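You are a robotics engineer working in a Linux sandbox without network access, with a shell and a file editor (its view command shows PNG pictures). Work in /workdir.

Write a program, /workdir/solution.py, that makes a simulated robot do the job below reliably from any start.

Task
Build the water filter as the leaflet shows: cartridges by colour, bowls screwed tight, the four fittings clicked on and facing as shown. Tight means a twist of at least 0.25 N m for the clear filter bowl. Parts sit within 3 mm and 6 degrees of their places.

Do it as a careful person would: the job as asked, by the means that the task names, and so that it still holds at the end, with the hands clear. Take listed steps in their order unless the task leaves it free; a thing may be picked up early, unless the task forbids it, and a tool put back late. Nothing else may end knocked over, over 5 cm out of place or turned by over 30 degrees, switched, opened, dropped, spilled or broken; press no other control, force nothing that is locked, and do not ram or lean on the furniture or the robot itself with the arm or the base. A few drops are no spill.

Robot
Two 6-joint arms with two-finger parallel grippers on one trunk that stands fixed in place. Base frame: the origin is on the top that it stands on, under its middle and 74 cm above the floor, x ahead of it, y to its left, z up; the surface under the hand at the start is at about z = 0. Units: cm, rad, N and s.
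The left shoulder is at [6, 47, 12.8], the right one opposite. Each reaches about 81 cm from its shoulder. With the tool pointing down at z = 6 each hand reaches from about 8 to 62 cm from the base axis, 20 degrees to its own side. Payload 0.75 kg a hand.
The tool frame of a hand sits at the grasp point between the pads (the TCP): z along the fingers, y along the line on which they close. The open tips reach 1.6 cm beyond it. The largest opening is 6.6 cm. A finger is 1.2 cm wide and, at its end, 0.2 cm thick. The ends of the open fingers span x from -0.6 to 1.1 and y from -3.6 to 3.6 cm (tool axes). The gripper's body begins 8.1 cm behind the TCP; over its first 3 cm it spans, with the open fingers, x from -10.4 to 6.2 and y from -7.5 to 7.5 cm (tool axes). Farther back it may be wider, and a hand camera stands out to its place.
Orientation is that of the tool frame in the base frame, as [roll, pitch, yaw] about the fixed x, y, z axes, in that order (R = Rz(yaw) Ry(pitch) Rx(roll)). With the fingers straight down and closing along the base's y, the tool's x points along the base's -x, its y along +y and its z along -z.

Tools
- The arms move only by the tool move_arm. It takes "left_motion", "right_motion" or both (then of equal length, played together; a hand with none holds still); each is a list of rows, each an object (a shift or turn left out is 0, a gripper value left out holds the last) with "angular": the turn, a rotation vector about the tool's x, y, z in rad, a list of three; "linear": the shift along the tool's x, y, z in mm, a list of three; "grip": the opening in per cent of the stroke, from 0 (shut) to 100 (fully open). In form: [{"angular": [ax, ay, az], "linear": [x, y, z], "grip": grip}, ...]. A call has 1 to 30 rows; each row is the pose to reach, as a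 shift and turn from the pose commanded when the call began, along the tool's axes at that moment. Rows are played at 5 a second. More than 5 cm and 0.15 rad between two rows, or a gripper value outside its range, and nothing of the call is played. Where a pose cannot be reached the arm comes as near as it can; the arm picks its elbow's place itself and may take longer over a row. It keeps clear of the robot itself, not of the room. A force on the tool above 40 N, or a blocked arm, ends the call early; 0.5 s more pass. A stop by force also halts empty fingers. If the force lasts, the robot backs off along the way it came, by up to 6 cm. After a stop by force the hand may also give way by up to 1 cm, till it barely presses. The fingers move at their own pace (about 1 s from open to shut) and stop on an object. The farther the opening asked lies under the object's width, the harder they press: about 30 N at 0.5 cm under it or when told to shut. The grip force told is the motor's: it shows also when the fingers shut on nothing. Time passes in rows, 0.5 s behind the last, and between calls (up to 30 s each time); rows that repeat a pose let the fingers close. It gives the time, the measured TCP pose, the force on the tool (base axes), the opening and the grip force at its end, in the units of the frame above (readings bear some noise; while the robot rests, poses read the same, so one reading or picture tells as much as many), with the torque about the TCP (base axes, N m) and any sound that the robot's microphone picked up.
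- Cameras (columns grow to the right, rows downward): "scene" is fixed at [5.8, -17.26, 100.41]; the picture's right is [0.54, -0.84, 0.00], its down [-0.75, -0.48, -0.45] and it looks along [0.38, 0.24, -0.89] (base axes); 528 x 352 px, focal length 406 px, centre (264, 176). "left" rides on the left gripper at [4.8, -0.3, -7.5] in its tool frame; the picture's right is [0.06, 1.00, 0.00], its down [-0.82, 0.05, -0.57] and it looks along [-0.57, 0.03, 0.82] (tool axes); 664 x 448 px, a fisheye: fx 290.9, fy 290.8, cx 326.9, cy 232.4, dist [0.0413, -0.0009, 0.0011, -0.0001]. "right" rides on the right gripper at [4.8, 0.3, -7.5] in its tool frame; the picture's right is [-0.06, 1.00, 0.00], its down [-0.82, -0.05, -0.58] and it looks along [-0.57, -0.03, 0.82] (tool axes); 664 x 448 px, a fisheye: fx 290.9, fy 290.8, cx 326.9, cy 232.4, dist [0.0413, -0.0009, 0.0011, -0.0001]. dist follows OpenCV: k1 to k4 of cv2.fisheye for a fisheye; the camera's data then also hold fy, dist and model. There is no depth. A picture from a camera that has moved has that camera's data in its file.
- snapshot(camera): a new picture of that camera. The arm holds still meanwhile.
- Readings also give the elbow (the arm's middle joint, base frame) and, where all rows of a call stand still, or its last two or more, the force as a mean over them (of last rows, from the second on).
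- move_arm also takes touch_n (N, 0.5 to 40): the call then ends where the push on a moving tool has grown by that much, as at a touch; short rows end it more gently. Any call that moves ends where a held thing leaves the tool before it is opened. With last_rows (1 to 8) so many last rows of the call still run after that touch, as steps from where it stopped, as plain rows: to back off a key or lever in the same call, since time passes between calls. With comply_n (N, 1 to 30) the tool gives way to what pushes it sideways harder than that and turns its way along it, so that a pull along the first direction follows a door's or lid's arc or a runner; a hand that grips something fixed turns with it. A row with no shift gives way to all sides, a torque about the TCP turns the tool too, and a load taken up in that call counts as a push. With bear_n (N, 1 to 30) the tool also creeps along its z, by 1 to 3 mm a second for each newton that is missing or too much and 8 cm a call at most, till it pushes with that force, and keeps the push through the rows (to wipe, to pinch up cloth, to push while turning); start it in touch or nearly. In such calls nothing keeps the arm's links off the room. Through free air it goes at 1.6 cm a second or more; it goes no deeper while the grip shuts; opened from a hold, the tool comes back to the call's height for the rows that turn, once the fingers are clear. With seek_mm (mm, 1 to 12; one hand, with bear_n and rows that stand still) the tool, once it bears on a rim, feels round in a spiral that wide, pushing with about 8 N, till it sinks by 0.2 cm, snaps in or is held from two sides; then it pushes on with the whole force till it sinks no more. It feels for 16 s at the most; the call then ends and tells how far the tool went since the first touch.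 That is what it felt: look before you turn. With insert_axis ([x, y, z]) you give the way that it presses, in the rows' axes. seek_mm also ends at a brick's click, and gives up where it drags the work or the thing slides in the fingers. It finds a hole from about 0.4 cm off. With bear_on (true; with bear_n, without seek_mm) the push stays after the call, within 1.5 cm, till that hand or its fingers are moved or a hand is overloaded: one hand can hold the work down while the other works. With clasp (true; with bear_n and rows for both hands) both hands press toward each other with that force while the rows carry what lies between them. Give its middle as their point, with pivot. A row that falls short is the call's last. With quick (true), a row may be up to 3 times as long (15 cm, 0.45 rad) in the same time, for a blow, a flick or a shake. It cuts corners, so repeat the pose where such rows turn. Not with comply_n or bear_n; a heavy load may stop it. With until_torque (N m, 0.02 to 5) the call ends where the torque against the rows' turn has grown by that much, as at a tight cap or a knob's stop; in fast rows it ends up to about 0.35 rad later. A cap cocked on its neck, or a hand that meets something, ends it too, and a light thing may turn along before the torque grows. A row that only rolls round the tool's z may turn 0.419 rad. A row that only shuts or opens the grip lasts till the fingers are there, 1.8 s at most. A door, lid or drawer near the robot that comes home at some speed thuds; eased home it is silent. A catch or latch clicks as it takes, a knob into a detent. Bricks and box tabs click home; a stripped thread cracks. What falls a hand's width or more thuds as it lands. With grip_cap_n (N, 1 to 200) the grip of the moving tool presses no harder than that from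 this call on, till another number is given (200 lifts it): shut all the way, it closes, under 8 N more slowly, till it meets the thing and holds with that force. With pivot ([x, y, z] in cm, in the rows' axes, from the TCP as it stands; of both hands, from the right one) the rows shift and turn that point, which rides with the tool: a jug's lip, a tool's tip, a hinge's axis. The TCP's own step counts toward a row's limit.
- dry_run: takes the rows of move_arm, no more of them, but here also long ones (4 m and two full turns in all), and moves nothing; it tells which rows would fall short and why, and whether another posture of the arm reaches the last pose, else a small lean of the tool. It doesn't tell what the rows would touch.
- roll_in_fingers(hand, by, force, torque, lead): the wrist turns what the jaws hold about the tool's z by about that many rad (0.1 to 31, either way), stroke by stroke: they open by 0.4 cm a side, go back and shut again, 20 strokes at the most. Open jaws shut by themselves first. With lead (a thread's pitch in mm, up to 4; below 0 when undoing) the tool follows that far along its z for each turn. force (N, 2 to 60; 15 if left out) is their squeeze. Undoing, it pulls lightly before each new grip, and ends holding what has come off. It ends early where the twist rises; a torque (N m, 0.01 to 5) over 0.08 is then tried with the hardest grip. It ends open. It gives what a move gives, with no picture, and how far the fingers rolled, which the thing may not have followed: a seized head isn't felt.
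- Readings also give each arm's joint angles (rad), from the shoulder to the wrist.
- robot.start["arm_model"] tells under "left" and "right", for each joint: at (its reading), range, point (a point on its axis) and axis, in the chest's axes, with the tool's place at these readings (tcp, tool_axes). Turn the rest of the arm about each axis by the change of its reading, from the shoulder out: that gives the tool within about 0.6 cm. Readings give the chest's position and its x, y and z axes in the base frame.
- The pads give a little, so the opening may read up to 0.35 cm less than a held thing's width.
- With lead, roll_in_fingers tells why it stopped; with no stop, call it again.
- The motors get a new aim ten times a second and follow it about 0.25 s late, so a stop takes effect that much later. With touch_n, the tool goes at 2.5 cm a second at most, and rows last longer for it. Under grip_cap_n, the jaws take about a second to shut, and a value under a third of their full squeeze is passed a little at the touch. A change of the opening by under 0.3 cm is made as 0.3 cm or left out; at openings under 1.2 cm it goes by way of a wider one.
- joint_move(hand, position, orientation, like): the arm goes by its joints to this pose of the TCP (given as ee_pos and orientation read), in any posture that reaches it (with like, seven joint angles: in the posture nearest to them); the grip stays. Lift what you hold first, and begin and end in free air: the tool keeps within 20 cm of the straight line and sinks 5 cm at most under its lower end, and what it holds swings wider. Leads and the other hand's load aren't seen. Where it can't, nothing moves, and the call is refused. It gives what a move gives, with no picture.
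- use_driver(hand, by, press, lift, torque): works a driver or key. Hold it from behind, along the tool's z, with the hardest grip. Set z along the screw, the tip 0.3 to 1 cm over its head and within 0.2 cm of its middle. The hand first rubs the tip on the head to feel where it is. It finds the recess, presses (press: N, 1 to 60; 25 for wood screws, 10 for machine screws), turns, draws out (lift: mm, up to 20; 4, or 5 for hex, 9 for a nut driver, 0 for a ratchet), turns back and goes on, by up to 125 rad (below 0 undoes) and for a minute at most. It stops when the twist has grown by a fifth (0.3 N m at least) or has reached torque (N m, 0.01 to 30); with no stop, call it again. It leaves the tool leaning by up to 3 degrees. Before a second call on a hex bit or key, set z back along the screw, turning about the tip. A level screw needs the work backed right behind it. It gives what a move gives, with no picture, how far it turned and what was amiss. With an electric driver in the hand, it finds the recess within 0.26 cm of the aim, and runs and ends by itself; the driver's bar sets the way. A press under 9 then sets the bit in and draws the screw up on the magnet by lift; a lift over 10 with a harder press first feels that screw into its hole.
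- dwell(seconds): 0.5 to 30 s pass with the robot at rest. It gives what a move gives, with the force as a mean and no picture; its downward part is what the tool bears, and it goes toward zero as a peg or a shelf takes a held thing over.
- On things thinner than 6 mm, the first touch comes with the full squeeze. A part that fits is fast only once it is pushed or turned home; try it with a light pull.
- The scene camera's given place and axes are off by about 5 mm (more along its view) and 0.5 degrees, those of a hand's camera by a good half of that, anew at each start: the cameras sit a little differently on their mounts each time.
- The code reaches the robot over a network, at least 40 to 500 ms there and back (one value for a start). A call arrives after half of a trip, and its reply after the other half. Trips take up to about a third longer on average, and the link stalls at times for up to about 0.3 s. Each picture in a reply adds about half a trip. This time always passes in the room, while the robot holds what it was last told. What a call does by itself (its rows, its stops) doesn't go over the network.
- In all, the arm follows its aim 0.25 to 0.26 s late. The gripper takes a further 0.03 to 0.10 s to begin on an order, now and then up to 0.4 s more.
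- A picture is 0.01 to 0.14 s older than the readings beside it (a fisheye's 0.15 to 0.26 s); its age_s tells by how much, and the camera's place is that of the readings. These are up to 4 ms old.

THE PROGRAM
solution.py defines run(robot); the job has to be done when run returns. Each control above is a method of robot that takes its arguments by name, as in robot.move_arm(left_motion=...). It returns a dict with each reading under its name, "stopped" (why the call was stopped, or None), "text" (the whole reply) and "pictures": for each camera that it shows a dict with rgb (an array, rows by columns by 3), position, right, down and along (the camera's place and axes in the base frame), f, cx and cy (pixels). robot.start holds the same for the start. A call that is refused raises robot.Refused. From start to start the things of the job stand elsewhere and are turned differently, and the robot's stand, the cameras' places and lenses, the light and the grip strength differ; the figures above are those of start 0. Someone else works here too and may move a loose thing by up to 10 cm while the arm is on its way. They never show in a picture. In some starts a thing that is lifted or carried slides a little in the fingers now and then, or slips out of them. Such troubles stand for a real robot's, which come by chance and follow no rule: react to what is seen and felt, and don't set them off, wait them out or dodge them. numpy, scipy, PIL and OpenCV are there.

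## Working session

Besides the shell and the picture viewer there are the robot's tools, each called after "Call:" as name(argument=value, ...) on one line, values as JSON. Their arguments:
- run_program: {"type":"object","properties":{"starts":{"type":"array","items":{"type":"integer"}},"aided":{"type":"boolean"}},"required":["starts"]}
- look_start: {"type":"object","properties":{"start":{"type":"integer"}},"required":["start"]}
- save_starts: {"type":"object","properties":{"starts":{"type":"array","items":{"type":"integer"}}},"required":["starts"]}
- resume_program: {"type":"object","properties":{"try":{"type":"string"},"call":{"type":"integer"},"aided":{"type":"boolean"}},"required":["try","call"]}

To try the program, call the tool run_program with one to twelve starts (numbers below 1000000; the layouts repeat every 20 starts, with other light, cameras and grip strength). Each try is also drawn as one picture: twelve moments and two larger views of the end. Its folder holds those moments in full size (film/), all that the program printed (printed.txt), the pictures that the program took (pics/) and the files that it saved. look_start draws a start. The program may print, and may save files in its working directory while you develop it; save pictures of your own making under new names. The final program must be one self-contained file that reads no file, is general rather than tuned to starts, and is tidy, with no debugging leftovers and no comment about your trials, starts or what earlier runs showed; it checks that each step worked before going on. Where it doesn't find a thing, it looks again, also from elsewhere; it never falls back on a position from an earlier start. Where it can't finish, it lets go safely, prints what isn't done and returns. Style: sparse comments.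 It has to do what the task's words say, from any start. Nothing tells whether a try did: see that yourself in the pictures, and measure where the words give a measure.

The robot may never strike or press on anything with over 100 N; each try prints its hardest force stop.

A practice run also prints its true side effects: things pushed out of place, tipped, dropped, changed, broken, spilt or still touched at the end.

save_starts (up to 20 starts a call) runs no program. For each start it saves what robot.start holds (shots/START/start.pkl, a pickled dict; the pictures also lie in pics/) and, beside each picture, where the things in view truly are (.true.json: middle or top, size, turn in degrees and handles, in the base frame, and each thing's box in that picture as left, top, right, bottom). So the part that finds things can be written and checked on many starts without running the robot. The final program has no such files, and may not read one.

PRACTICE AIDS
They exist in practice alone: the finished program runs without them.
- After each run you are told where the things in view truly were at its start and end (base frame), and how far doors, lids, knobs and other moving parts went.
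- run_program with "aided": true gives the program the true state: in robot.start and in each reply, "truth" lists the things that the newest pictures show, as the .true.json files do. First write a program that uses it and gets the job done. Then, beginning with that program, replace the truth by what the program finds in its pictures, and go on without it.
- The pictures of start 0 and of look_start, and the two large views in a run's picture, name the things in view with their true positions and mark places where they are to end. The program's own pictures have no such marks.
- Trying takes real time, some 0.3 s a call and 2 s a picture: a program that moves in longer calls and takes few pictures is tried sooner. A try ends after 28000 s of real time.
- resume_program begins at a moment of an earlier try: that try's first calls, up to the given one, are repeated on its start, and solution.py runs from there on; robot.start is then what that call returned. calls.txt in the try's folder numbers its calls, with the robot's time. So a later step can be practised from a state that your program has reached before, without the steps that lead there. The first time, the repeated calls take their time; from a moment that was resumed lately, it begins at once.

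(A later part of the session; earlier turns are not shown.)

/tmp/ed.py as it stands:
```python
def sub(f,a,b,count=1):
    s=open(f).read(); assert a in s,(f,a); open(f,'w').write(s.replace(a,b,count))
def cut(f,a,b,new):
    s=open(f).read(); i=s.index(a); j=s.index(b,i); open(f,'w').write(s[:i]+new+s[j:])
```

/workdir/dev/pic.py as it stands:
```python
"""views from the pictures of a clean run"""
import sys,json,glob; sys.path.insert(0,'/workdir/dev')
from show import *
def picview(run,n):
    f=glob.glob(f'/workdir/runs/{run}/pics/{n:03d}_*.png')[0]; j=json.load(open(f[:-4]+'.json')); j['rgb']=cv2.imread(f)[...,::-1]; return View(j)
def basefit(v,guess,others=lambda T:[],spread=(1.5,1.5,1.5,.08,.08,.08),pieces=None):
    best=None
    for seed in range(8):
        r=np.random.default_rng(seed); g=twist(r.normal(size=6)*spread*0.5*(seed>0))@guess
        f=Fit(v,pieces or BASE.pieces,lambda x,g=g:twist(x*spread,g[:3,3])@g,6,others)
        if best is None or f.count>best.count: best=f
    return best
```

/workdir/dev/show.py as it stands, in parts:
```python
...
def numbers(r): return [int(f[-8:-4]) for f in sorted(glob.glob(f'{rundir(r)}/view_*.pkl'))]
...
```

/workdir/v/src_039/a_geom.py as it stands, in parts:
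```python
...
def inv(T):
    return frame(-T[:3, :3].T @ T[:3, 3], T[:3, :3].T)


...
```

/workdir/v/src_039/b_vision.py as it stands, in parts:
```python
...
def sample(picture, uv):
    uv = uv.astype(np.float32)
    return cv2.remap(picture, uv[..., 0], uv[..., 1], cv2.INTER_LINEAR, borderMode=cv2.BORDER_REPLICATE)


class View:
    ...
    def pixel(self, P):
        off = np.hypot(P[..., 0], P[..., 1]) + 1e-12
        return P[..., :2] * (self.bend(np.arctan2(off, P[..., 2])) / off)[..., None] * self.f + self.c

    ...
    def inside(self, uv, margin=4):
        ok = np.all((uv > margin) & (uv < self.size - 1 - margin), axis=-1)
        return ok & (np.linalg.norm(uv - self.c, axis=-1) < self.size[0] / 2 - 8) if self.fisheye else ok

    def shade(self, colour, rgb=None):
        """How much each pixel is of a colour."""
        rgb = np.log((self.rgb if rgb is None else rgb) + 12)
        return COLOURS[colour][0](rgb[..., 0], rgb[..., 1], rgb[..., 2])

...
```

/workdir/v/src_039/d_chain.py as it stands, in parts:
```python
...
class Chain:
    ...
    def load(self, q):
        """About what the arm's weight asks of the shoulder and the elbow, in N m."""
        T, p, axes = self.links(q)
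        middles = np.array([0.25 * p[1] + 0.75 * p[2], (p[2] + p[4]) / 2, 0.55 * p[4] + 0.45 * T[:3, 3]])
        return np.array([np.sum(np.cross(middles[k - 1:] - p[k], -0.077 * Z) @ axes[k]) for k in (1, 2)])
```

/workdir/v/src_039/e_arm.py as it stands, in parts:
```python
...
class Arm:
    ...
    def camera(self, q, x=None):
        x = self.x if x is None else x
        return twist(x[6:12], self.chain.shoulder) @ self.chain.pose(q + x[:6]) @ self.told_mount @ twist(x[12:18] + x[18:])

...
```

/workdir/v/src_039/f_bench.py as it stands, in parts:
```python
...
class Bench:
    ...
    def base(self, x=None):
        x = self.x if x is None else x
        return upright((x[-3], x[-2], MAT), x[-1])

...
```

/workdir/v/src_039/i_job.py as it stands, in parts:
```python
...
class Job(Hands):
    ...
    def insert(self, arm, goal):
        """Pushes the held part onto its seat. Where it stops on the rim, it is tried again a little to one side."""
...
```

View /workdir/v/a.png

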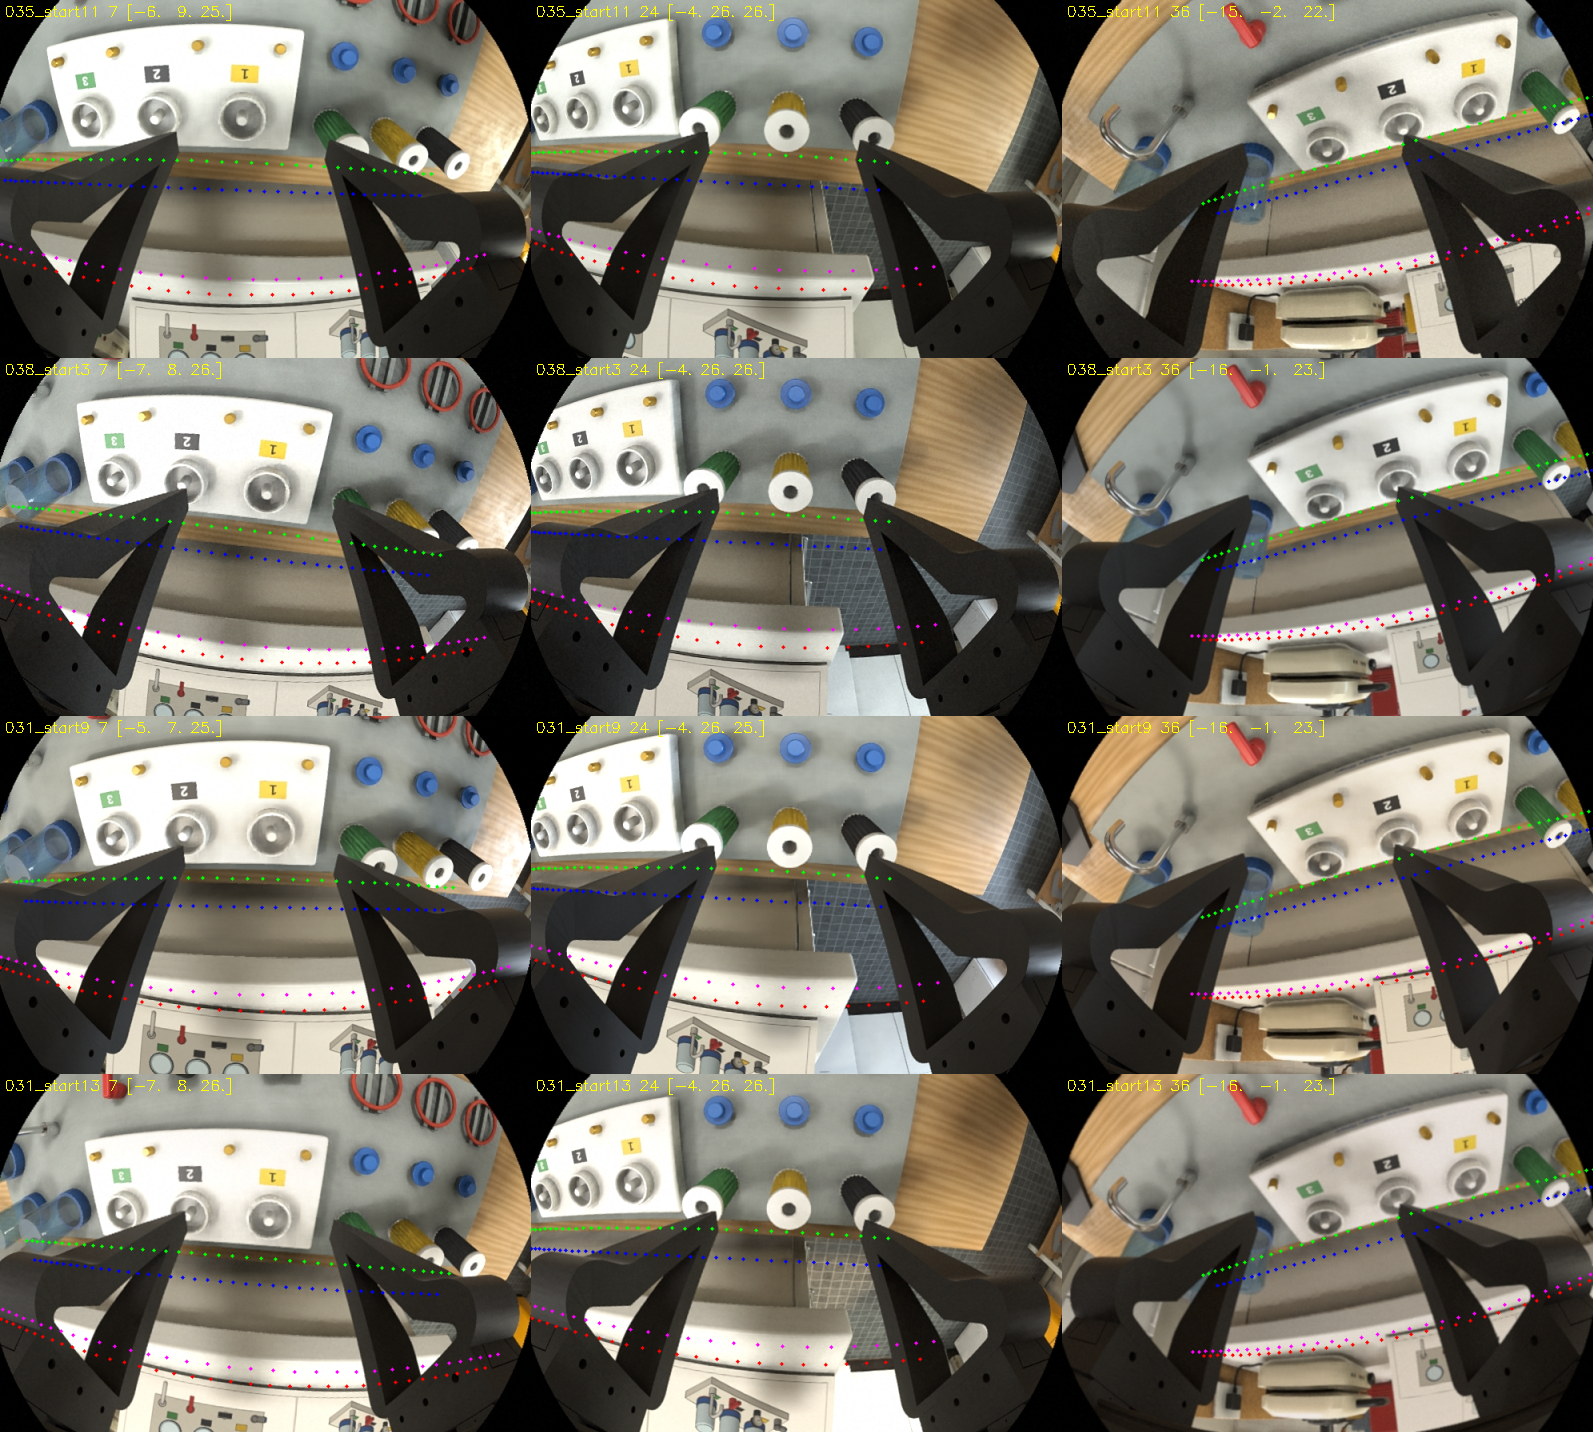

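```bash
cd /workdir; cat > /tmp/wall2.py <<'E'
import sys; sys.path.insert(0,'/workdir/dev')
from pic import *
from multiprocessing import Pool
def one(r):
    N=numbers(r); job,_=load(r,N[19]); xs=np.arange(6,20,0.2); zs=np.arange(6,20,0.2); S=np.zeros((len(xs),len(zs))); xt=np.arange(8.8,18,.1); St=np.zeros(len(xt))
    for n in N[:18]:
        _,v=load(r,n); arm=getattr(job,v.arm.side); C=inv(arm.camera(v.q))@job.base(); w=cv2.GaussianBlur(v.shade('white').astype(np.float32),(0,0),1); red=cv2.GaussianBlur(v.shade('blue').astype(np.float32),(0,0),1)
        ys=np.arange(-30,25,1.5); P=np.stack(np.broadcast_arrays(xs[:,None,None],ys[None,None],zs[None,:,None]),-1).reshape(-1,len(ys),3)
        def at(im,P): return sample(im,v.pixel(P@C[:3,:3].T+C[:3,3]))
        a,b=at(w,P+0.2*Z),at(w,P-0.2*Z); ok=v.inside(v.pixel(P@C[:3,:3].T+C[:3,3]))&(np.minimum(a,b)>1.5*np.log(60))
        S+=(np.clip(a-b,0,0.3)*ok).sum(1).reshape(S.shape)
        P=np.stack(np.broadcast_arrays(xt[:,None],ys[None],-1.0),-1); St+=np.clip(at(red,P+0.25*X)-at(red,P-0.25*X),0,0.3).sum(1)
    out=f'{r} base {job.x[-3:]}'
    for k in range(2):
        i,j=np.unravel_index(S.argmax(),S.shape); out+=f'  edge x {xs[i]:.1f} z {zs[j]:.1f} ({S[i,j]:.0f})'
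        d=(zs[None]-zs[j])+0.55*(xs[:,None]-xs[i]); S[np.abs(d)<1.6]=0
    return out+f' table {xt[St.argmax()]:.1f}'
runs=[f'038_start{k}' for k in range(8)]+[f'031_start{k}' for k in range(8,20)]
for s in Pool(2).map(one,runs,1): print(s)
E
python3 /tmp/wall2.py
```

```text
038_start0 base [39.85 -2.66  0.02]  edge x 13.0 z 13.8 (92)  edge x 13.0 z 10.8 (90) table 11.9
038_start1 base [35.22 -2.35 -0.05]  edge x 14.6 z 13.6 (56)  edge x 13.2 z 11.2 (51) table 12.8
038_start2 base [39.77 -0.7   0.03]  edge x 13.0 z 11.2 (82)  edge x 13.8 z 13.8 (80) table 12.6
038_start3 base [34.7  -3.79 -0.01]  edge x 13.6 z 11.2 (105)  edge x 14.0 z 14.0 (98) table 13.1
038_start4 base [39.61 -0.18 -0.04]  edge x 12.6 z 11.4 (73)  edge x 13.6 z 13.8 (72) table 12.6
038_start5 base [35.71 -3.71  0.02]  edge x 12.6 z 13.8 (87)  edge x 12.6 z 10.8 (72) table 11.3
038_start6 base [40.48 -0.08 -0.02]  edge x 13.6 z 13.8 (86)  edge x 13.4 z 11.0 (84) table 12.6
038_start7 base [35.   -3.14  0.03]  edge x 13.4 z 11.0 (81)  edge x 13.4 z 14.0 (81) table 12.4
031_start8 base [35.1  -5.03  0.02]  edge x 13.8 z 10.6 (76)  edge x 13.6 z 13.8 (75) table 12.1
031_start9 base [31.23  0.48  0.01]  edge x 12.0 z 13.8 (97)  edge x 11.6 z 11.0 (94) table 10.9
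031_start10 base [39.77  1.64 -0.01]  edge x 13.8 z 11.0 (95)  edge x 13.6 z 14.0 (86) table 13.0
031_start11 base [38.87 -2.5   0.02]  edge x 13.8 z 14.0 (87)  edge x 13.8 z 11.0 (83) table 12.9
031_start12 base [35.35 -3.5   0.03]  edge x 12.6 z 13.8 (87)  edge x 12.6 z 10.8 (80) table 11.3
031_start13 base [31.71  0.42 -0.01]  edge x 11.6 z 11.0 (100)  edge x 11.8 z 13.8 (95) table 10.8
031_start14 base [39.19 -2.06 -0.05]  edge x 14.4 z 13.8 (58)  edge x 13.4 z 11.2 (50) table 13.1
031_start15 base [34.75 -3.45  0.06]  edge x 13.6 z 13.8 (67)  edge x 13.4 z 10.8 (61) table 11.7
031_start16 base [33.24 -3.33  0.01]  edge x 14.2 z 11.2 (99)  edge x 14.8 z 13.8 (96) table 13.7
031_start17 base [34.02 -5.    0.03]  edge x 13.6 z 14.0 (78)  edge x 13.2 z 11.2 (71) table 12.8
031_start18 base [35.3  -2.91  0.03]  edge x 14.0 z 13.8 (74)  edge x 14.0 z 10.8 (73) table 12.4
031_start19 base [41.4  -2.01 -0.01]  edge x 11.8 z 14.0 (89)  edge x 11.6 z 11.2 (83) table 11.1
```

```bash
cd /workdir
grep -v "      fit\|snapshot" runs/038_start12/log.txt | grep -n "!!\|IDENT\| plan \|DROPPED\|stopped in" | cut -c1-330 | head -40; cat dev/plans.py | cut -c1-200; cat dev/kin.py | cut -c1-220
```

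```text
52:43 plan (yellow cartridge[38.07 22.67  0.96]t0h2 [2.4 8.6 2.6]t0h-0) -> <2.8 left g3 lean 10 side -0 lift 0.00 to h-10 l10 goal [2.4 8.6 2.6]t0h-10>
112:75 plan (bowl[ 38.98 -23.49   1.03]t0h1 [2.4 8.6 3. ]t0h-0) -> <18.1 right g10 lean 35 side -0 lift 0.00 to h50 l35 goal [2.4 8.6 3. ]t0h50>
135:DROPPED bowl [ 38.46 -12.06  13.16]t0h22
136:!! 92 advance: Trouble test drop of bowl
145:   IDENT (np.float64(0.9), 139, '[ 39.84 -13.63   6.5 ]t85h162')
148:96 plan (bowl[ 39.84 -13.63   6.5 ]t85h162 [2.4 8.6 3. ]t0h-0) -> <39.9 right g10 lean 120 side -180 lift 0.00 to h-20 l36 goal [-14.57 -14.34   2.9 ]t90h160>
149:  # 97 [18.2s 254] move_arm 30  [46.48, -16.76, 14.13] F [1.0, 2.2, 0.5] T [-0.21, 0.06, -0.14] o 6.24 0.1 stopped in row 24 (right hand): the force on the tool passed its limit at 40 N (the readings are from after the stop); the commanded pose is now the measured one stops so far: 1, the hardest at 40 N | stopped in row 24 
150:!! 97 travel: Trouble the right arm was stopped on its way
162:   IDENT (np.float64(0.91), 137, '[ 39.82 -13.64   6.48]t85h162')
165:104 plan (bowl[ 39.82 -13.64   6.48]t85h162 [2.4 8.6 3. ]t0h-0) -> <42.0 right g10 lean 120 side -0 lift 0.00 to h-20 l31 goal [ -5.43 -17.66   2.9 ]t90h-20>
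166:  # 105 [21.8s 304] move_arm 25  [44.38, -19.22, 15.61] F [-2.9, -3.2, -2.9] T [0.08, -0.13, 0.07] o 6.34 0.0 stopped in row 13 (right hand): the force on the tool passed its limit at 54 N (the readings are from after the stop); the commanded pose is now the measured one stops so far: 2, the hardest at 54 N | stopped in row 
167:!! 105 travel: Trouble the right arm was stopped on its way
180:   IDENT (np.float64(0.92), 156, '[ 39.82 -13.61   6.48]t85h162')
183:113 plan (bowl[ 39.82 -13.61   6.48]t85h162 [2.4 8.6 3. ]t0h-0) -> <45.6 right g11 lean 110 side -180 lift 0.00 to h-20 l20 goal [-14.57 -14.34   2.9 ]t90h160>
212:  # 136 [10.9s 395] move_arm 13  [25.19, -19.15, 4.17] F [-2.4, 0.2, 3.6] T [-0.24, 0.03, -0.12] o 0.0 21.6 stopped in row 9 (right hand): the held thing left the tool; the commanded pose is now the measured one stops so far: 2, the hardest at 54 N | stopped in row 9 (right hand): the held thing left the tool; the commanded 
213:!! 136 press: Trouble the bowl left the fingers
225:   IDENT (np.float64(0.98), 143, '[ 27.89 -20.76  10.62]t180h-96')
228:143 plan (bowl[ 27.89 -20.76  10.62]t180h-96 [2.4 8.6 3. ]t0h-0) -> None
229:!! 143 advance: Trouble no hand can take the bowl to its place
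238:   IDENT (np.float64(0.97), 145, '[ 27.88 -20.76  10.59]t180h-96')
241:147 plan (bowl[ 27.88 -20.76  10.59]t180h-96 [2.4 8.6 3. ]t0h-0) -> None
242:!! 147 advance: Trouble no hand can take the bowl to its place
251:   IDENT (np.float64(0.97), 149, '[ 27.89 -20.72  10.67]t180h-95')
254:151 plan (bowl[ 27.89 -20.72  10.67]t180h-95 [2.4 8.6 3. ]t0h-0) -> <43.5 right g10 lean 130 side -60 lift 0.00 to h-20 l41 goal [ -5.43 -17.66   2.9 ]t90h-20>
263:!! 159 settle: Trouble the right hand met something
275:   IDENT (np.float64(0.98), 144, '[ 27.87 -20.78  10.61]t180h-92')
278:166 plan (bowl[ 27.87 -20.78  10.61]t180h-92 [2.4 8.6 3. ]t0h-0) -> <50.3 right g10 lean 130 side 130 lift 0.00 to h-20 l44 goal [-14.57 -14.34   2.9 ]t90h160>
290:!! 176 settle: Trouble the right hand met something
302:   IDENT (np.float64(0.98), 147, '[ 27.85 -20.77  10.61]t180h-92')
305:183 plan (bowl[ 27.85 -20.77  10.61]t180h-92 [2.4 8.6 3. ]t0h-0) -> <50.5 right g10 lean 130 side -60 lift 0.00 to h-20 l44 goal [ -5.43 -17.66   2.9 ]t90h-20>
312:  # 189 [7.7s 687] move_arm 19  [28.11, -19.51, 5.23] F [-2.8, -1.9, 4.4] T [0.27, 0.0, 0.24] o 6.5 0.0 stopped in row 18 (right hand): the force on the tool passed its limit at 40 N (the readings are from after the stop); the commanded pose is now the measured one stops so far: 5, the hardest at 54 N | stopped in row 18 (ri
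314:!! 191 settle: Trouble the right hand met something
326:   IDENT (np.float64(0.97), 142, '[ 27.94 -20.85  10.63]t180h-92')
329:198 plan (bowl[ 27.94 -20.85  10.63]t180h-92 [2.4 8.6 3. ]t0h-0) -> <54.8 right g10 lean 120 side -60 lift 0.00 to h-20 l31 goal [ -5.43 -17.66   2.9 ]t90h-20>
338:!! 206 settle: Trouble the right hand met something
350:   IDENT (np.float64(0.97), 139, '[ 27.9  -20.77  10.62]t180h41')
353:213 plan (bowl[ 27.9  -20.77  10.62]t180h41 [2.4 8.6 3. ]t0h-0) -> None
354:!! 213 advance: Trouble no hand can take the bowl to its place
364:   IDENT (np.float64(0.97), 148, '[ 27.88 -20.73  10.67]t180h42')
367:218 plan (bowl[ 27.88 -20.73  10.67]t180h42 [2.4 8.6 3. ]t0h-0) -> None
"""offline: the plans for the true layouts"""
import sys; sys.path.insert(0,'/workdir/dev')
from show import *
exec(open('/workdir/dev/xl.py').read().split('def traced')[0])
class R:
    def __init__(s,n): s.start=pickle.load(open(f'/workdir/shots/{n}/start.pkl','rb'))
def layout(n):
    job=Job(R(n)); T=json.load(open(glob.glob(f'/workdir/shots/{n}/pics/*scene*.true.json')[0])); T=T['things'] if isinstance(T,dict) else T
    b=next(t for t in T if 'base' in t['name']); job.x[-3:]=*b['centre'][:2],np.radians((b['yaw']+45)%90-45)
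    L=[(RING,-13,y) for y in (18.5,26,33.5)]+[(PLUG,-4.5,y) for y in (18.5,26,33.5)]+[(CARTRIDGES[c],3.5,y) for c,y in (('green',18.5),('yellow',26),('dark',33.5))]
    L+=[(BOWL,3,-20),(BOWL,3,-30),(BOWL,-6,-33.5),(ELBOW,-13,8),(GAUGE,-13,-1),(LEVER,-11.75,-9.5),(SPOUT,-9,-21.5)]
    for k,x,y in L:
        P=job.base()@frame((x,y,0)); job.things.append(Thing(k,P@k.rest,STANDING)); job.stands=np.vstack([job.stands,posts_of(k.stand,P)])
    return job
def walk(job,thing,seat,out):
    for _ in range(4):
        take=job.plan(thing,seat)
        if take and norm(gap(take.goal,seat)[:3])>0.1: out.append('VIA'+brief(take)); thing.pose=job.base()@take.goal
        else: out.append(brief(take and take._replace(cost=take.cost/3)).split(' goal')[0]); return take
if __name__=='__main__':
  for n in map(int,sys.argv[1:]):
    job=layout(n); print('start',n,job.x[-3:])
    for kind,seat,place in STEPS:
        t0=time.time(); thing=nearest(job,kind); out=[]; walk(job,thing,seat,out); thing.pose=job.base()@seat
        if kind is BOWL: out.append(brief(job.sweep(thing,seat)))
        job.fix(thing,seat); print('  ',kind.name[-9:],place[-1],*out,f'{time.time()-t0:.1f}s')
"""kin.py STEP [N] [-v]: kinematic dry runs of the recovery from fallen poses, on checkpoints of run 031"""
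import sys; sys.path.insert(0,'/workdir/dev')
from show import *
from multiprocessing import Pool
from collections import Counter
exec(open('/workdir/dev/xl.py').read().split('def traced')[0])
S=dict(job=None,worst=(9,''),phase='',thing=None,log=[])
def note(job,P,posts,name,extra=0):
    r=np.minimum(job.room(P,posts),P[:,2]-MAT)+extra; k=r.argmin()
    if r[k]<S['worst'][0]: S['worst']=(r[k],f'{name} in {S["phase"]}',P[k],posts[np.argmin([job.room(P[k],p[None]) for p in posts])],S['picks'])
def check(arm):
    job=S['job']; hand=arm.hand(); posts=job.posts(S['thing'])
    for name,P in (('shank',both(SHANK,arm.opening)),('housing',HOUSING)): note(job,carry(hand,P),posts,name)
    if arm.held and S['phase']=='travel': note(job,carry(hand@arm.hold,arm.held.kind.points[::2]),posts,'load',0.5)
def send(self,aims,**how):
    self.opening=max(self.width,S.get('w',0) if self.width==0 else 0)
    for aim in aims:
        q=aim+self.lag(aim,0); jump=np.abs(q-self.q).max(); self.q=q; check(self)
        if jump>0.6: S['log'].append(f'joint jump {jump:.1f} in {S["phase"]}'); S['flip']=1
    self.aim=aims[-1]; self.opening=max(self.width,S.get('w',0) if self.width==0 else 0); return True
def jump(self,aim): self.q=aim+self.lag(aim,0); self.aim,self.aim_known=aim,True
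Arm.send=send; Arm.jump=jump; Arm.learn=lambda *a:None; Arm.lag=lambda *a:np.zeros(6)
Arm.press=lambda self,goal,force: self.move(goal)
def settle(self,goal,*a,**k):
    self.q=self.joints(goal,self.q)[0]; return norm(gap(self.hand(),goal)[:3])<0.2
Arm.settle=settle
Job.look=lambda self,arm,hand=None: hand is not None and self.travel(arm,self.within_reach(arm,hand))
Job.see=lambda *a,**k: True; Job.see_held=lambda *a,**k: True
def phased(name):
    f=getattr(Job,name)
    def g(self,*a,**k):
        old,S['phase']=S['phase'],name
        if name=='pick': S['w']=a[1].grip.width-0.1; S['log'].append('pick '+brief(a[0])+brief(a[1])); S['picks']+=1
        try: return f(self,*a,**k)
        except Trouble as e:
            if not hasattr(e,'at'): e.at=name
            raise
        finally: S['phase']=old
    setattr(Job,name,g)
for n in 'travel pick set_down align insert leave'.split(): phased(n)
class Done(Exception): pass
def review(self,arm,thing,seat):
    self.leave(arm,thing)
    if not thing.kind.faces or abs(heading_of(seat))<5: raise Done
Job.review=review
def trial(a):
    step,k=a; rng=np.random.default_rng(1000*step+k); r=f'031_start{[8,9,10,12,13,14,15,16,17,18,19][k%11]}'
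    job=restore(None,pickle.load(open(sorted(glob.glob(rundir(r)+'/ck_0*.pkl'))[step],'rb'))); kind,seat,_=STEPS[step]; thing=nearest(job,kind)
    for t in job.things: t.tries=[]
    job.left.snapped=job.right.snapped=False
    S.update(job=job,worst=(9,''),thing=thing,log=[],picks=0,flip=0)
    falls=[R for R in kind.falls() if R[2,2]<0.9 and not (kind is BOWL and R[2,2]<-0.9)] or [np.eye(3)]
    posts=np.vstack([job.posts(thing),job.stands])
    for _ in range(500):
        share=rng.random()*(rng.random()<0.4); p=thing.pose[:3,3]*(1-share)+share*(job.base()@seat)[:3,3]+rng.normal(size=3)*3.5; p[2]=MAT
        T=kind.laid(turn(Z*rng.random()*6.3)@falls[rng.integers(len(falls))],p); P=carry(T,kind.points); L=carry(inv(job.base()),P)
        if job.room(P,posts).min()>0 and L[:,0].min()>-17.5 and L[:,0].max()<8.5 and abs(L[:,1]).max()<38: break
    thing.place(T); first=brief(inv(job.base())@T); t0=time.time(); result='too many'; errors=[]
    for _ in range(8):
        try: job.advance(thing,seat)
        except Done: result='ok'; break
        except Trouble as e:
            e=f"{getattr(e,'at','')}: {str(e).split('[')[0]}"; S['log'].append('!! '+e); errors.append(e)
            try: job.free_hands()
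            except Trouble as e2: result='stuck: '+e; break
            if errors[-2:]==[e,e] : result=e; break
    if result=='ok' and errors: result='ok after '+errors[0]
    if S['worst'][0]<0: result+=' HIT '+S['worst'][1]
    if S['flip']: result+=' FLIP'
    return k,result,S['picks'],first,(round(float(S['worst'][0]),1),*S['worst'][1:]),time.time()-t0,S['log']
if __name__=='__main__':
    for step in map(int,sys.argv[1].split(',')):
        ks=range(int(sys.argv[2])) if ':' not in sys.argv[2] else map(int,sys.argv[2].strip(':').split(':'))
        R=Pool(2).map(trial,[(step,k) for k in ks],1)
        print(STEPS[step][0].name,'picks',dict(Counter(r[2] for r in R if r[1].startswith('ok'))),f'{np.mean([r[5] for r in R]):.0f}s')
        for res,c in Counter(r[1] for r in R).most_common(): print('  ',c,res,'' if res=='ok' else [r[0] for r in R if r[1]==res])
        if '-v' in sys.argv:
            for r in R: print(r[:5],*r[6],sep='\n     ')
```

```bash
cd /workdir; diff -rq src v/src_039; ls /tmp/ed.py /tmp/held.pkl
```

```text
/tmp/ed.py
/tmp/held.pkl
```

```bash
cd /workdir; cat /tmp/ed.py; cat src/a_geom.py | sed -n 1,83p; python3 dev/plans.py 0 9 19 > /tmp/plans_old.txt; grep -i "bowl\|start\|spout" /tmp/plans_old.txt | cut -c1-330
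```

```text
def sub(f,a,b,count=1):
    s=open(f).read(); assert a in s,(f,a); open(f,'w').write(s.replace(a,b,count))
def cut(f,a,b,new):
    s=open(f).read(); i=s.index(a); j=s.index(b,i); open(f,'w').write(s[:i]+new+s[j:])
from collections import namedtuple
from contextlib import suppress
from itertools import product
from operator import itemgetter

import cv2
import numpy as np
from scipy.spatial import ConvexHull
from scipy.spatial.transform import Rotation

X, Y, Z = np.eye(3)
SCORE = itemgetter(0)


def turn(w):
    return cv2.Rodrigues(np.array(w, float))[0]


def turn_of(R):
    return Rotation.from_matrix(R).as_rotvec()


def frame(p=(0, 0, 0), R=np.eye(3)):
    T = np.eye(4)
    T[:3, :3], T[:3, 3] = R, p
    return T


def inv(T):
    return frame(-T[:3, :3].T @ T[:3, 3], T[:3, :3].T)


def carry(T, P):
    return np.asarray(P, float) @ T[:3, :3].T + T[:3, 3]


def carry_each(poses, P):
    return P @ poses[..., :3, :3].swapaxes(-1, -2) + poses[..., None, :3, 3]


def twist(x, about=(0, 0, 0)):
    """Shift x[:3] and turn x[3:6] about a point."""
    R = turn(x[3:6])
    return frame(x[:3] + about - R @ about, R)


def lengths(v):
    return np.linalg.norm(v, axis=-1)


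def unit(v):
    return v / (lengths(v)[..., None] + 1e-12)


def norm(v):
    return float(np.linalg.norm(v))


def gap(T, goal):
    """The shift and turn from one pose to another, in the axes they are given in."""
    return np.r_[goal[:3, 3] - T[:3, 3], turn_of(goal[:3, :3] @ T[:3, :3].T)]


def upright(p, yaw=0.0):
    return frame(p, turn(Z * yaw))


def raised(T, by):
    return T + np.multiply.outer(by, frame(Z) - frame())


def pointing(heading, lean):
    """The tool's axes with the fingers down, leaning toward a heading with the camera beneath."""
    return turn(Z * heading) @ turn(-Y * lean) @ np.diag([-1.0, 1, -1])


def heading_of(T):
    """Where a part or a hand faces, in degrees, going by its y axis."""
    return np.degrees(np.arctan2(-T[..., 0, 1], T[..., 1, 1]))


def tilt_of(T):
    return np.degrees(np.arccos(np.clip(T[..., 2, 2], -1, 1)))
start 0 [40.4  -2.5   0.02]
   bowl 1 VIA<15.5 right g10 lean 15 side -0 lift 0.00 to h20 l15 goal [-10.5   4.    0. ]t0h20> <3.0 left g10 lean 30 side -20 lift 0.00 to h-20 l30 (left 10 25 -105) 13.3s
   bowl 2 <4.3 right g10 lean 30 side -0 lift 0.00 to h50 l30 (right 20 105 0) 0.4s
   bowl 3 <2.0 right g10 lean 20 side -0 lift 0.00 to h20 l20 (right 0 65 -65) 0.4s
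   spout n <9.4 right g19 lean 5 side 180 lift 0.00 to h180 l5 0.0s
start 9 [31.4   0.5   0.02]
   bowl 1 VIA<8.8 right g10 lean 15 side -0 lift 0.00 to h20 l15 goal [-10.5   4.    0. ]t0h20> <0.7 left g10 lean 5 side -20 lift 0.00 to h-0 l5 (left 0 65 -65) 14.4s
   bowl 2 <3.3 right g10 lean 30 side -0 lift 0.00 to h40 l30 (left 15 25 -105) 0.4s
   bowl 3 <1.8 right g10 lean 5 side -0 lift 0.00 to h10 l5 (right 0 65 -65) 0.4s
   spout n <9.4 right g19 lean 5 side 180 lift 0.00 to h180 l5 0.0s
start 19 [41.3  -2.3  -0.02]
   bowl 1 VIA<16.2 right g10 lean 20 side -0 lift 0.00 to h20 l20 goal [-10.5   4.    0. ]t0h20> <3.1 left g10 lean 30 side -20 lift 0.00 to h-30 l30 (left 15 20 -110) 14.4s
   bowl 2 <4.5 right g10 lean 35 side 10 lift 0.00 to h50 l35 (right 30 115 0) 0.5s
   bowl 3 <2.2 right g10 lean 20 side -0 lift 0.00 to h30 l20 (right 0 65 -65) 0.5s
   spout n <9.4 right g19 lean 5 side 180 lift 0.00 to h180 l5 0.0s
```

```bash
cd /workdir; for s in 8 10 12 14 16 18; do echo "== $s"; awk '/===== end plug/{p=1} /===== bowl/{p=0} p&&/ offset /{sub(/.*->/,"");split($0,a,/[][ ]+/);printf "%s ",a[4]} p&&/ press /{match($0,/[0-9]+\) ->/);printf "P%s ",substr($0,RSTART,RLENGTH-4)} p&&/REVIEW/{print substr($0,index($0,"["),130)}' runs/031_start$s/log.txt; done | cut -c1-260
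```

```text
== 8
2.51 1.63 0.81 P6 0.44 0.44 P12 0.25 0.25 P20 -0. -0. [ 0.07 -0.1   0.02] tilt 1.2 yaw 0.1 truth ('blue end plug', [37.7, -13.2, 11.7], -147.0, 1) base [35.1  -4.94  1.09] [('water fil
1.98 0.76 P6 0.38 0.38 P12 0.38 0.38 P20 -0.02 -0.02 [-0.01  0.03 -0.01] tilt 0.7 yaw 0.2 truth ('blue end plug', [37.4, -4.4, 11.6], -128.0, 1) base [35.1  -4.92  1.08] [('water filt
2.31 1.7 0.79 P6 0.24 0.24 P12 0.19 0.19 P20 0.03 0.03 [0.   0.01 0.01] tilt 0.3 yaw -0.2 truth ('blue end plug', [37.2, 4.2, 11.6], -96.0, 0) base [35.07 -4.89  1.11] [('water filter b
== 10
2.08 1.59 0.76 P6 0.23 0.23 P12 -0. -0. P20 -0.01 -0.01 [0.03 0.07 0.01] tilt 1.1 yaw -0.3 truth ('blue end plug', [41.8, -7.1, 11.6], -131.0, 1) base [39.74  1.66 -0.79] [('water filter
2.37 1.68 0.66 P6 0.38 0.38 P12 0.21 0.21 P20 0.03 0.03 [-0.02  0.04  0.03] tilt 1.1 yaw -0.3 truth ('blue end plug', [41.9, 1.5, 11.6], -130.0, 1) base [39.74  1.67 -0.75] [('water filt
2.76 1.74 0.59 P6 0.06 0.06 P12 -0.02 -0.02 P20 -0.01 -0.01 [ 0.   -0.03  0.03] tilt 0.5 yaw -0.1 truth ('blue end plug', [42.1, 10.0, 11.6], -92.0, 1) base [39.72  1.66 -0.7 ] [('water filt
== 12
1.92 0.64 P6 0.01 0.01 P12 -0.02 -0.02 P20 -0.02 -0.02 [-0.05 -0.   -0.  ] tilt 0.8 yaw -0.3 truth ('blue end plug', [38.4, -12.4, 11.6], -139.0, 0) base [35.33 -3.48  1.88] [('water fi
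2.18 1.63 0.65 P6 0.21 0.21 P12 -0.02 -0.02 P20 -0.01 -0.01 [ 0.05 -0.04 -0.03] tilt 0.4 yaw 0.5 truth ('blue end plug', [38.3, -3.8, 11.6], -128.0, 0) base [35.3  -3.48  1.94] [('water filt
2.34 1.61 0.64 P6 -0.02 -0.02 P12 -0.02 -0.02 P20 -0.02 -0.02 [-0.01  0.01 -0.01] tilt 0.3 yaw 0.4 truth ('blue end plug', [38.0, 4.8, 11.6], -77.0, 0) base [35.28 -3.46  1.96] [('water filter
== 14
2.29 1.46 0.8 P6 0.22 0.22 P12 0.07 0.07 P20 -0.01 -0.01 [-0.03  0.06  0.  ] tilt 1.2 yaw -0.3 truth ('blue end plug', [41.0, -11.0, 11.6], -143.0, 1) base [39.15 -1.99 -2.84] [('water fi
2.3 1.66 0.72 P6 0.22 0.22 P12 0.11 0.11 P20 -0.02 -0.02 [-0.04 -0.   -0.02] tilt 0.3 yaw 0.5 truth ('blue end plug', [41.5, -2.5, 11.6], -123.0, 0) base [39.12 -2.   -2.81] [('water filt
2.8 1.44 0.79 P6 0.44 0.44 P12 0.22 0.22 P20 0.01 0.01 [-0.03  0.01  0.02] tilt 0.8 yaw 0.5 truth ('blue end plug', [42.0, 6.1, 11.6], -114.0, 0) base [39.1  -1.98 -2.77] [('water filte
== 16
2.18 1.56 0.68 P6 0.39 0.39 P12 0.13 0.13 P20 0.06 0.06 [ 0.01 -0.03  0.08] tilt 0.8 yaw 0.5 truth ('blue end plug', [36.1, -11.5, 11.7], -145.0, 1) base [33.3  -3.28  0.61] [('water fil
2.34 1.59 0.78 P6 0.25 0.25 P12 0.22 0.22 P20 -0.03 -0.03 [ 0.02 -0.02 -0.03] tilt 1.0 yaw -0.0 truth ('blue end plug', [36.1, -2.9, 11.6], -119.0, 1) base [33.28 -3.29  0.55] [('water fil
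2.38 1.59 0.7 P6 0.25 0.25 P12 0.27 0.27 P20 0.01 0.01 [-0.03 -0.02  0.01] tilt 1.1 yaw 0.4 truth ('blue end plug', [36.0, 5.6, 11.6], -99.0, 1) base [33.26 -3.3   0.59] [('water filter
== 18
2.04 0.7 P6 0.17 0.17 P12 -0.05 -0.05 P20 -0.04 -0.04 [ 0.    0.01 -0.03] tilt 1.3 yaw 0.3 truth ('blue end plug', [37.2, -11.1, 11.6], -141.0, 1) base [35.22 -2.78  1.79] [('water fil
2.41 1.48 0.68 P6 0.04 0.04 P12 0.02 0.02 P20 0. 0. [-0.02 -0.   -0.01] tilt 0.6 yaw -0.0 truth ('blue end plug', [37.0, -2.7, 11.6], -128.0, 0) base [35.24 -2.81  1.83] [('water fil
2.83 1.51 0.78 P6 0.44 0.44 P12 0.17 0.17 P20 0.18 0.18 P28 -0.01 -0.01 [-0.02  0.04  0.01] tilt 0.9 yaw 0.4 truth ('blue end plug', [36.7, 6.0, 11.6], -98.0, 1) base [35.23 -2.81  1.89] [('water filter
```

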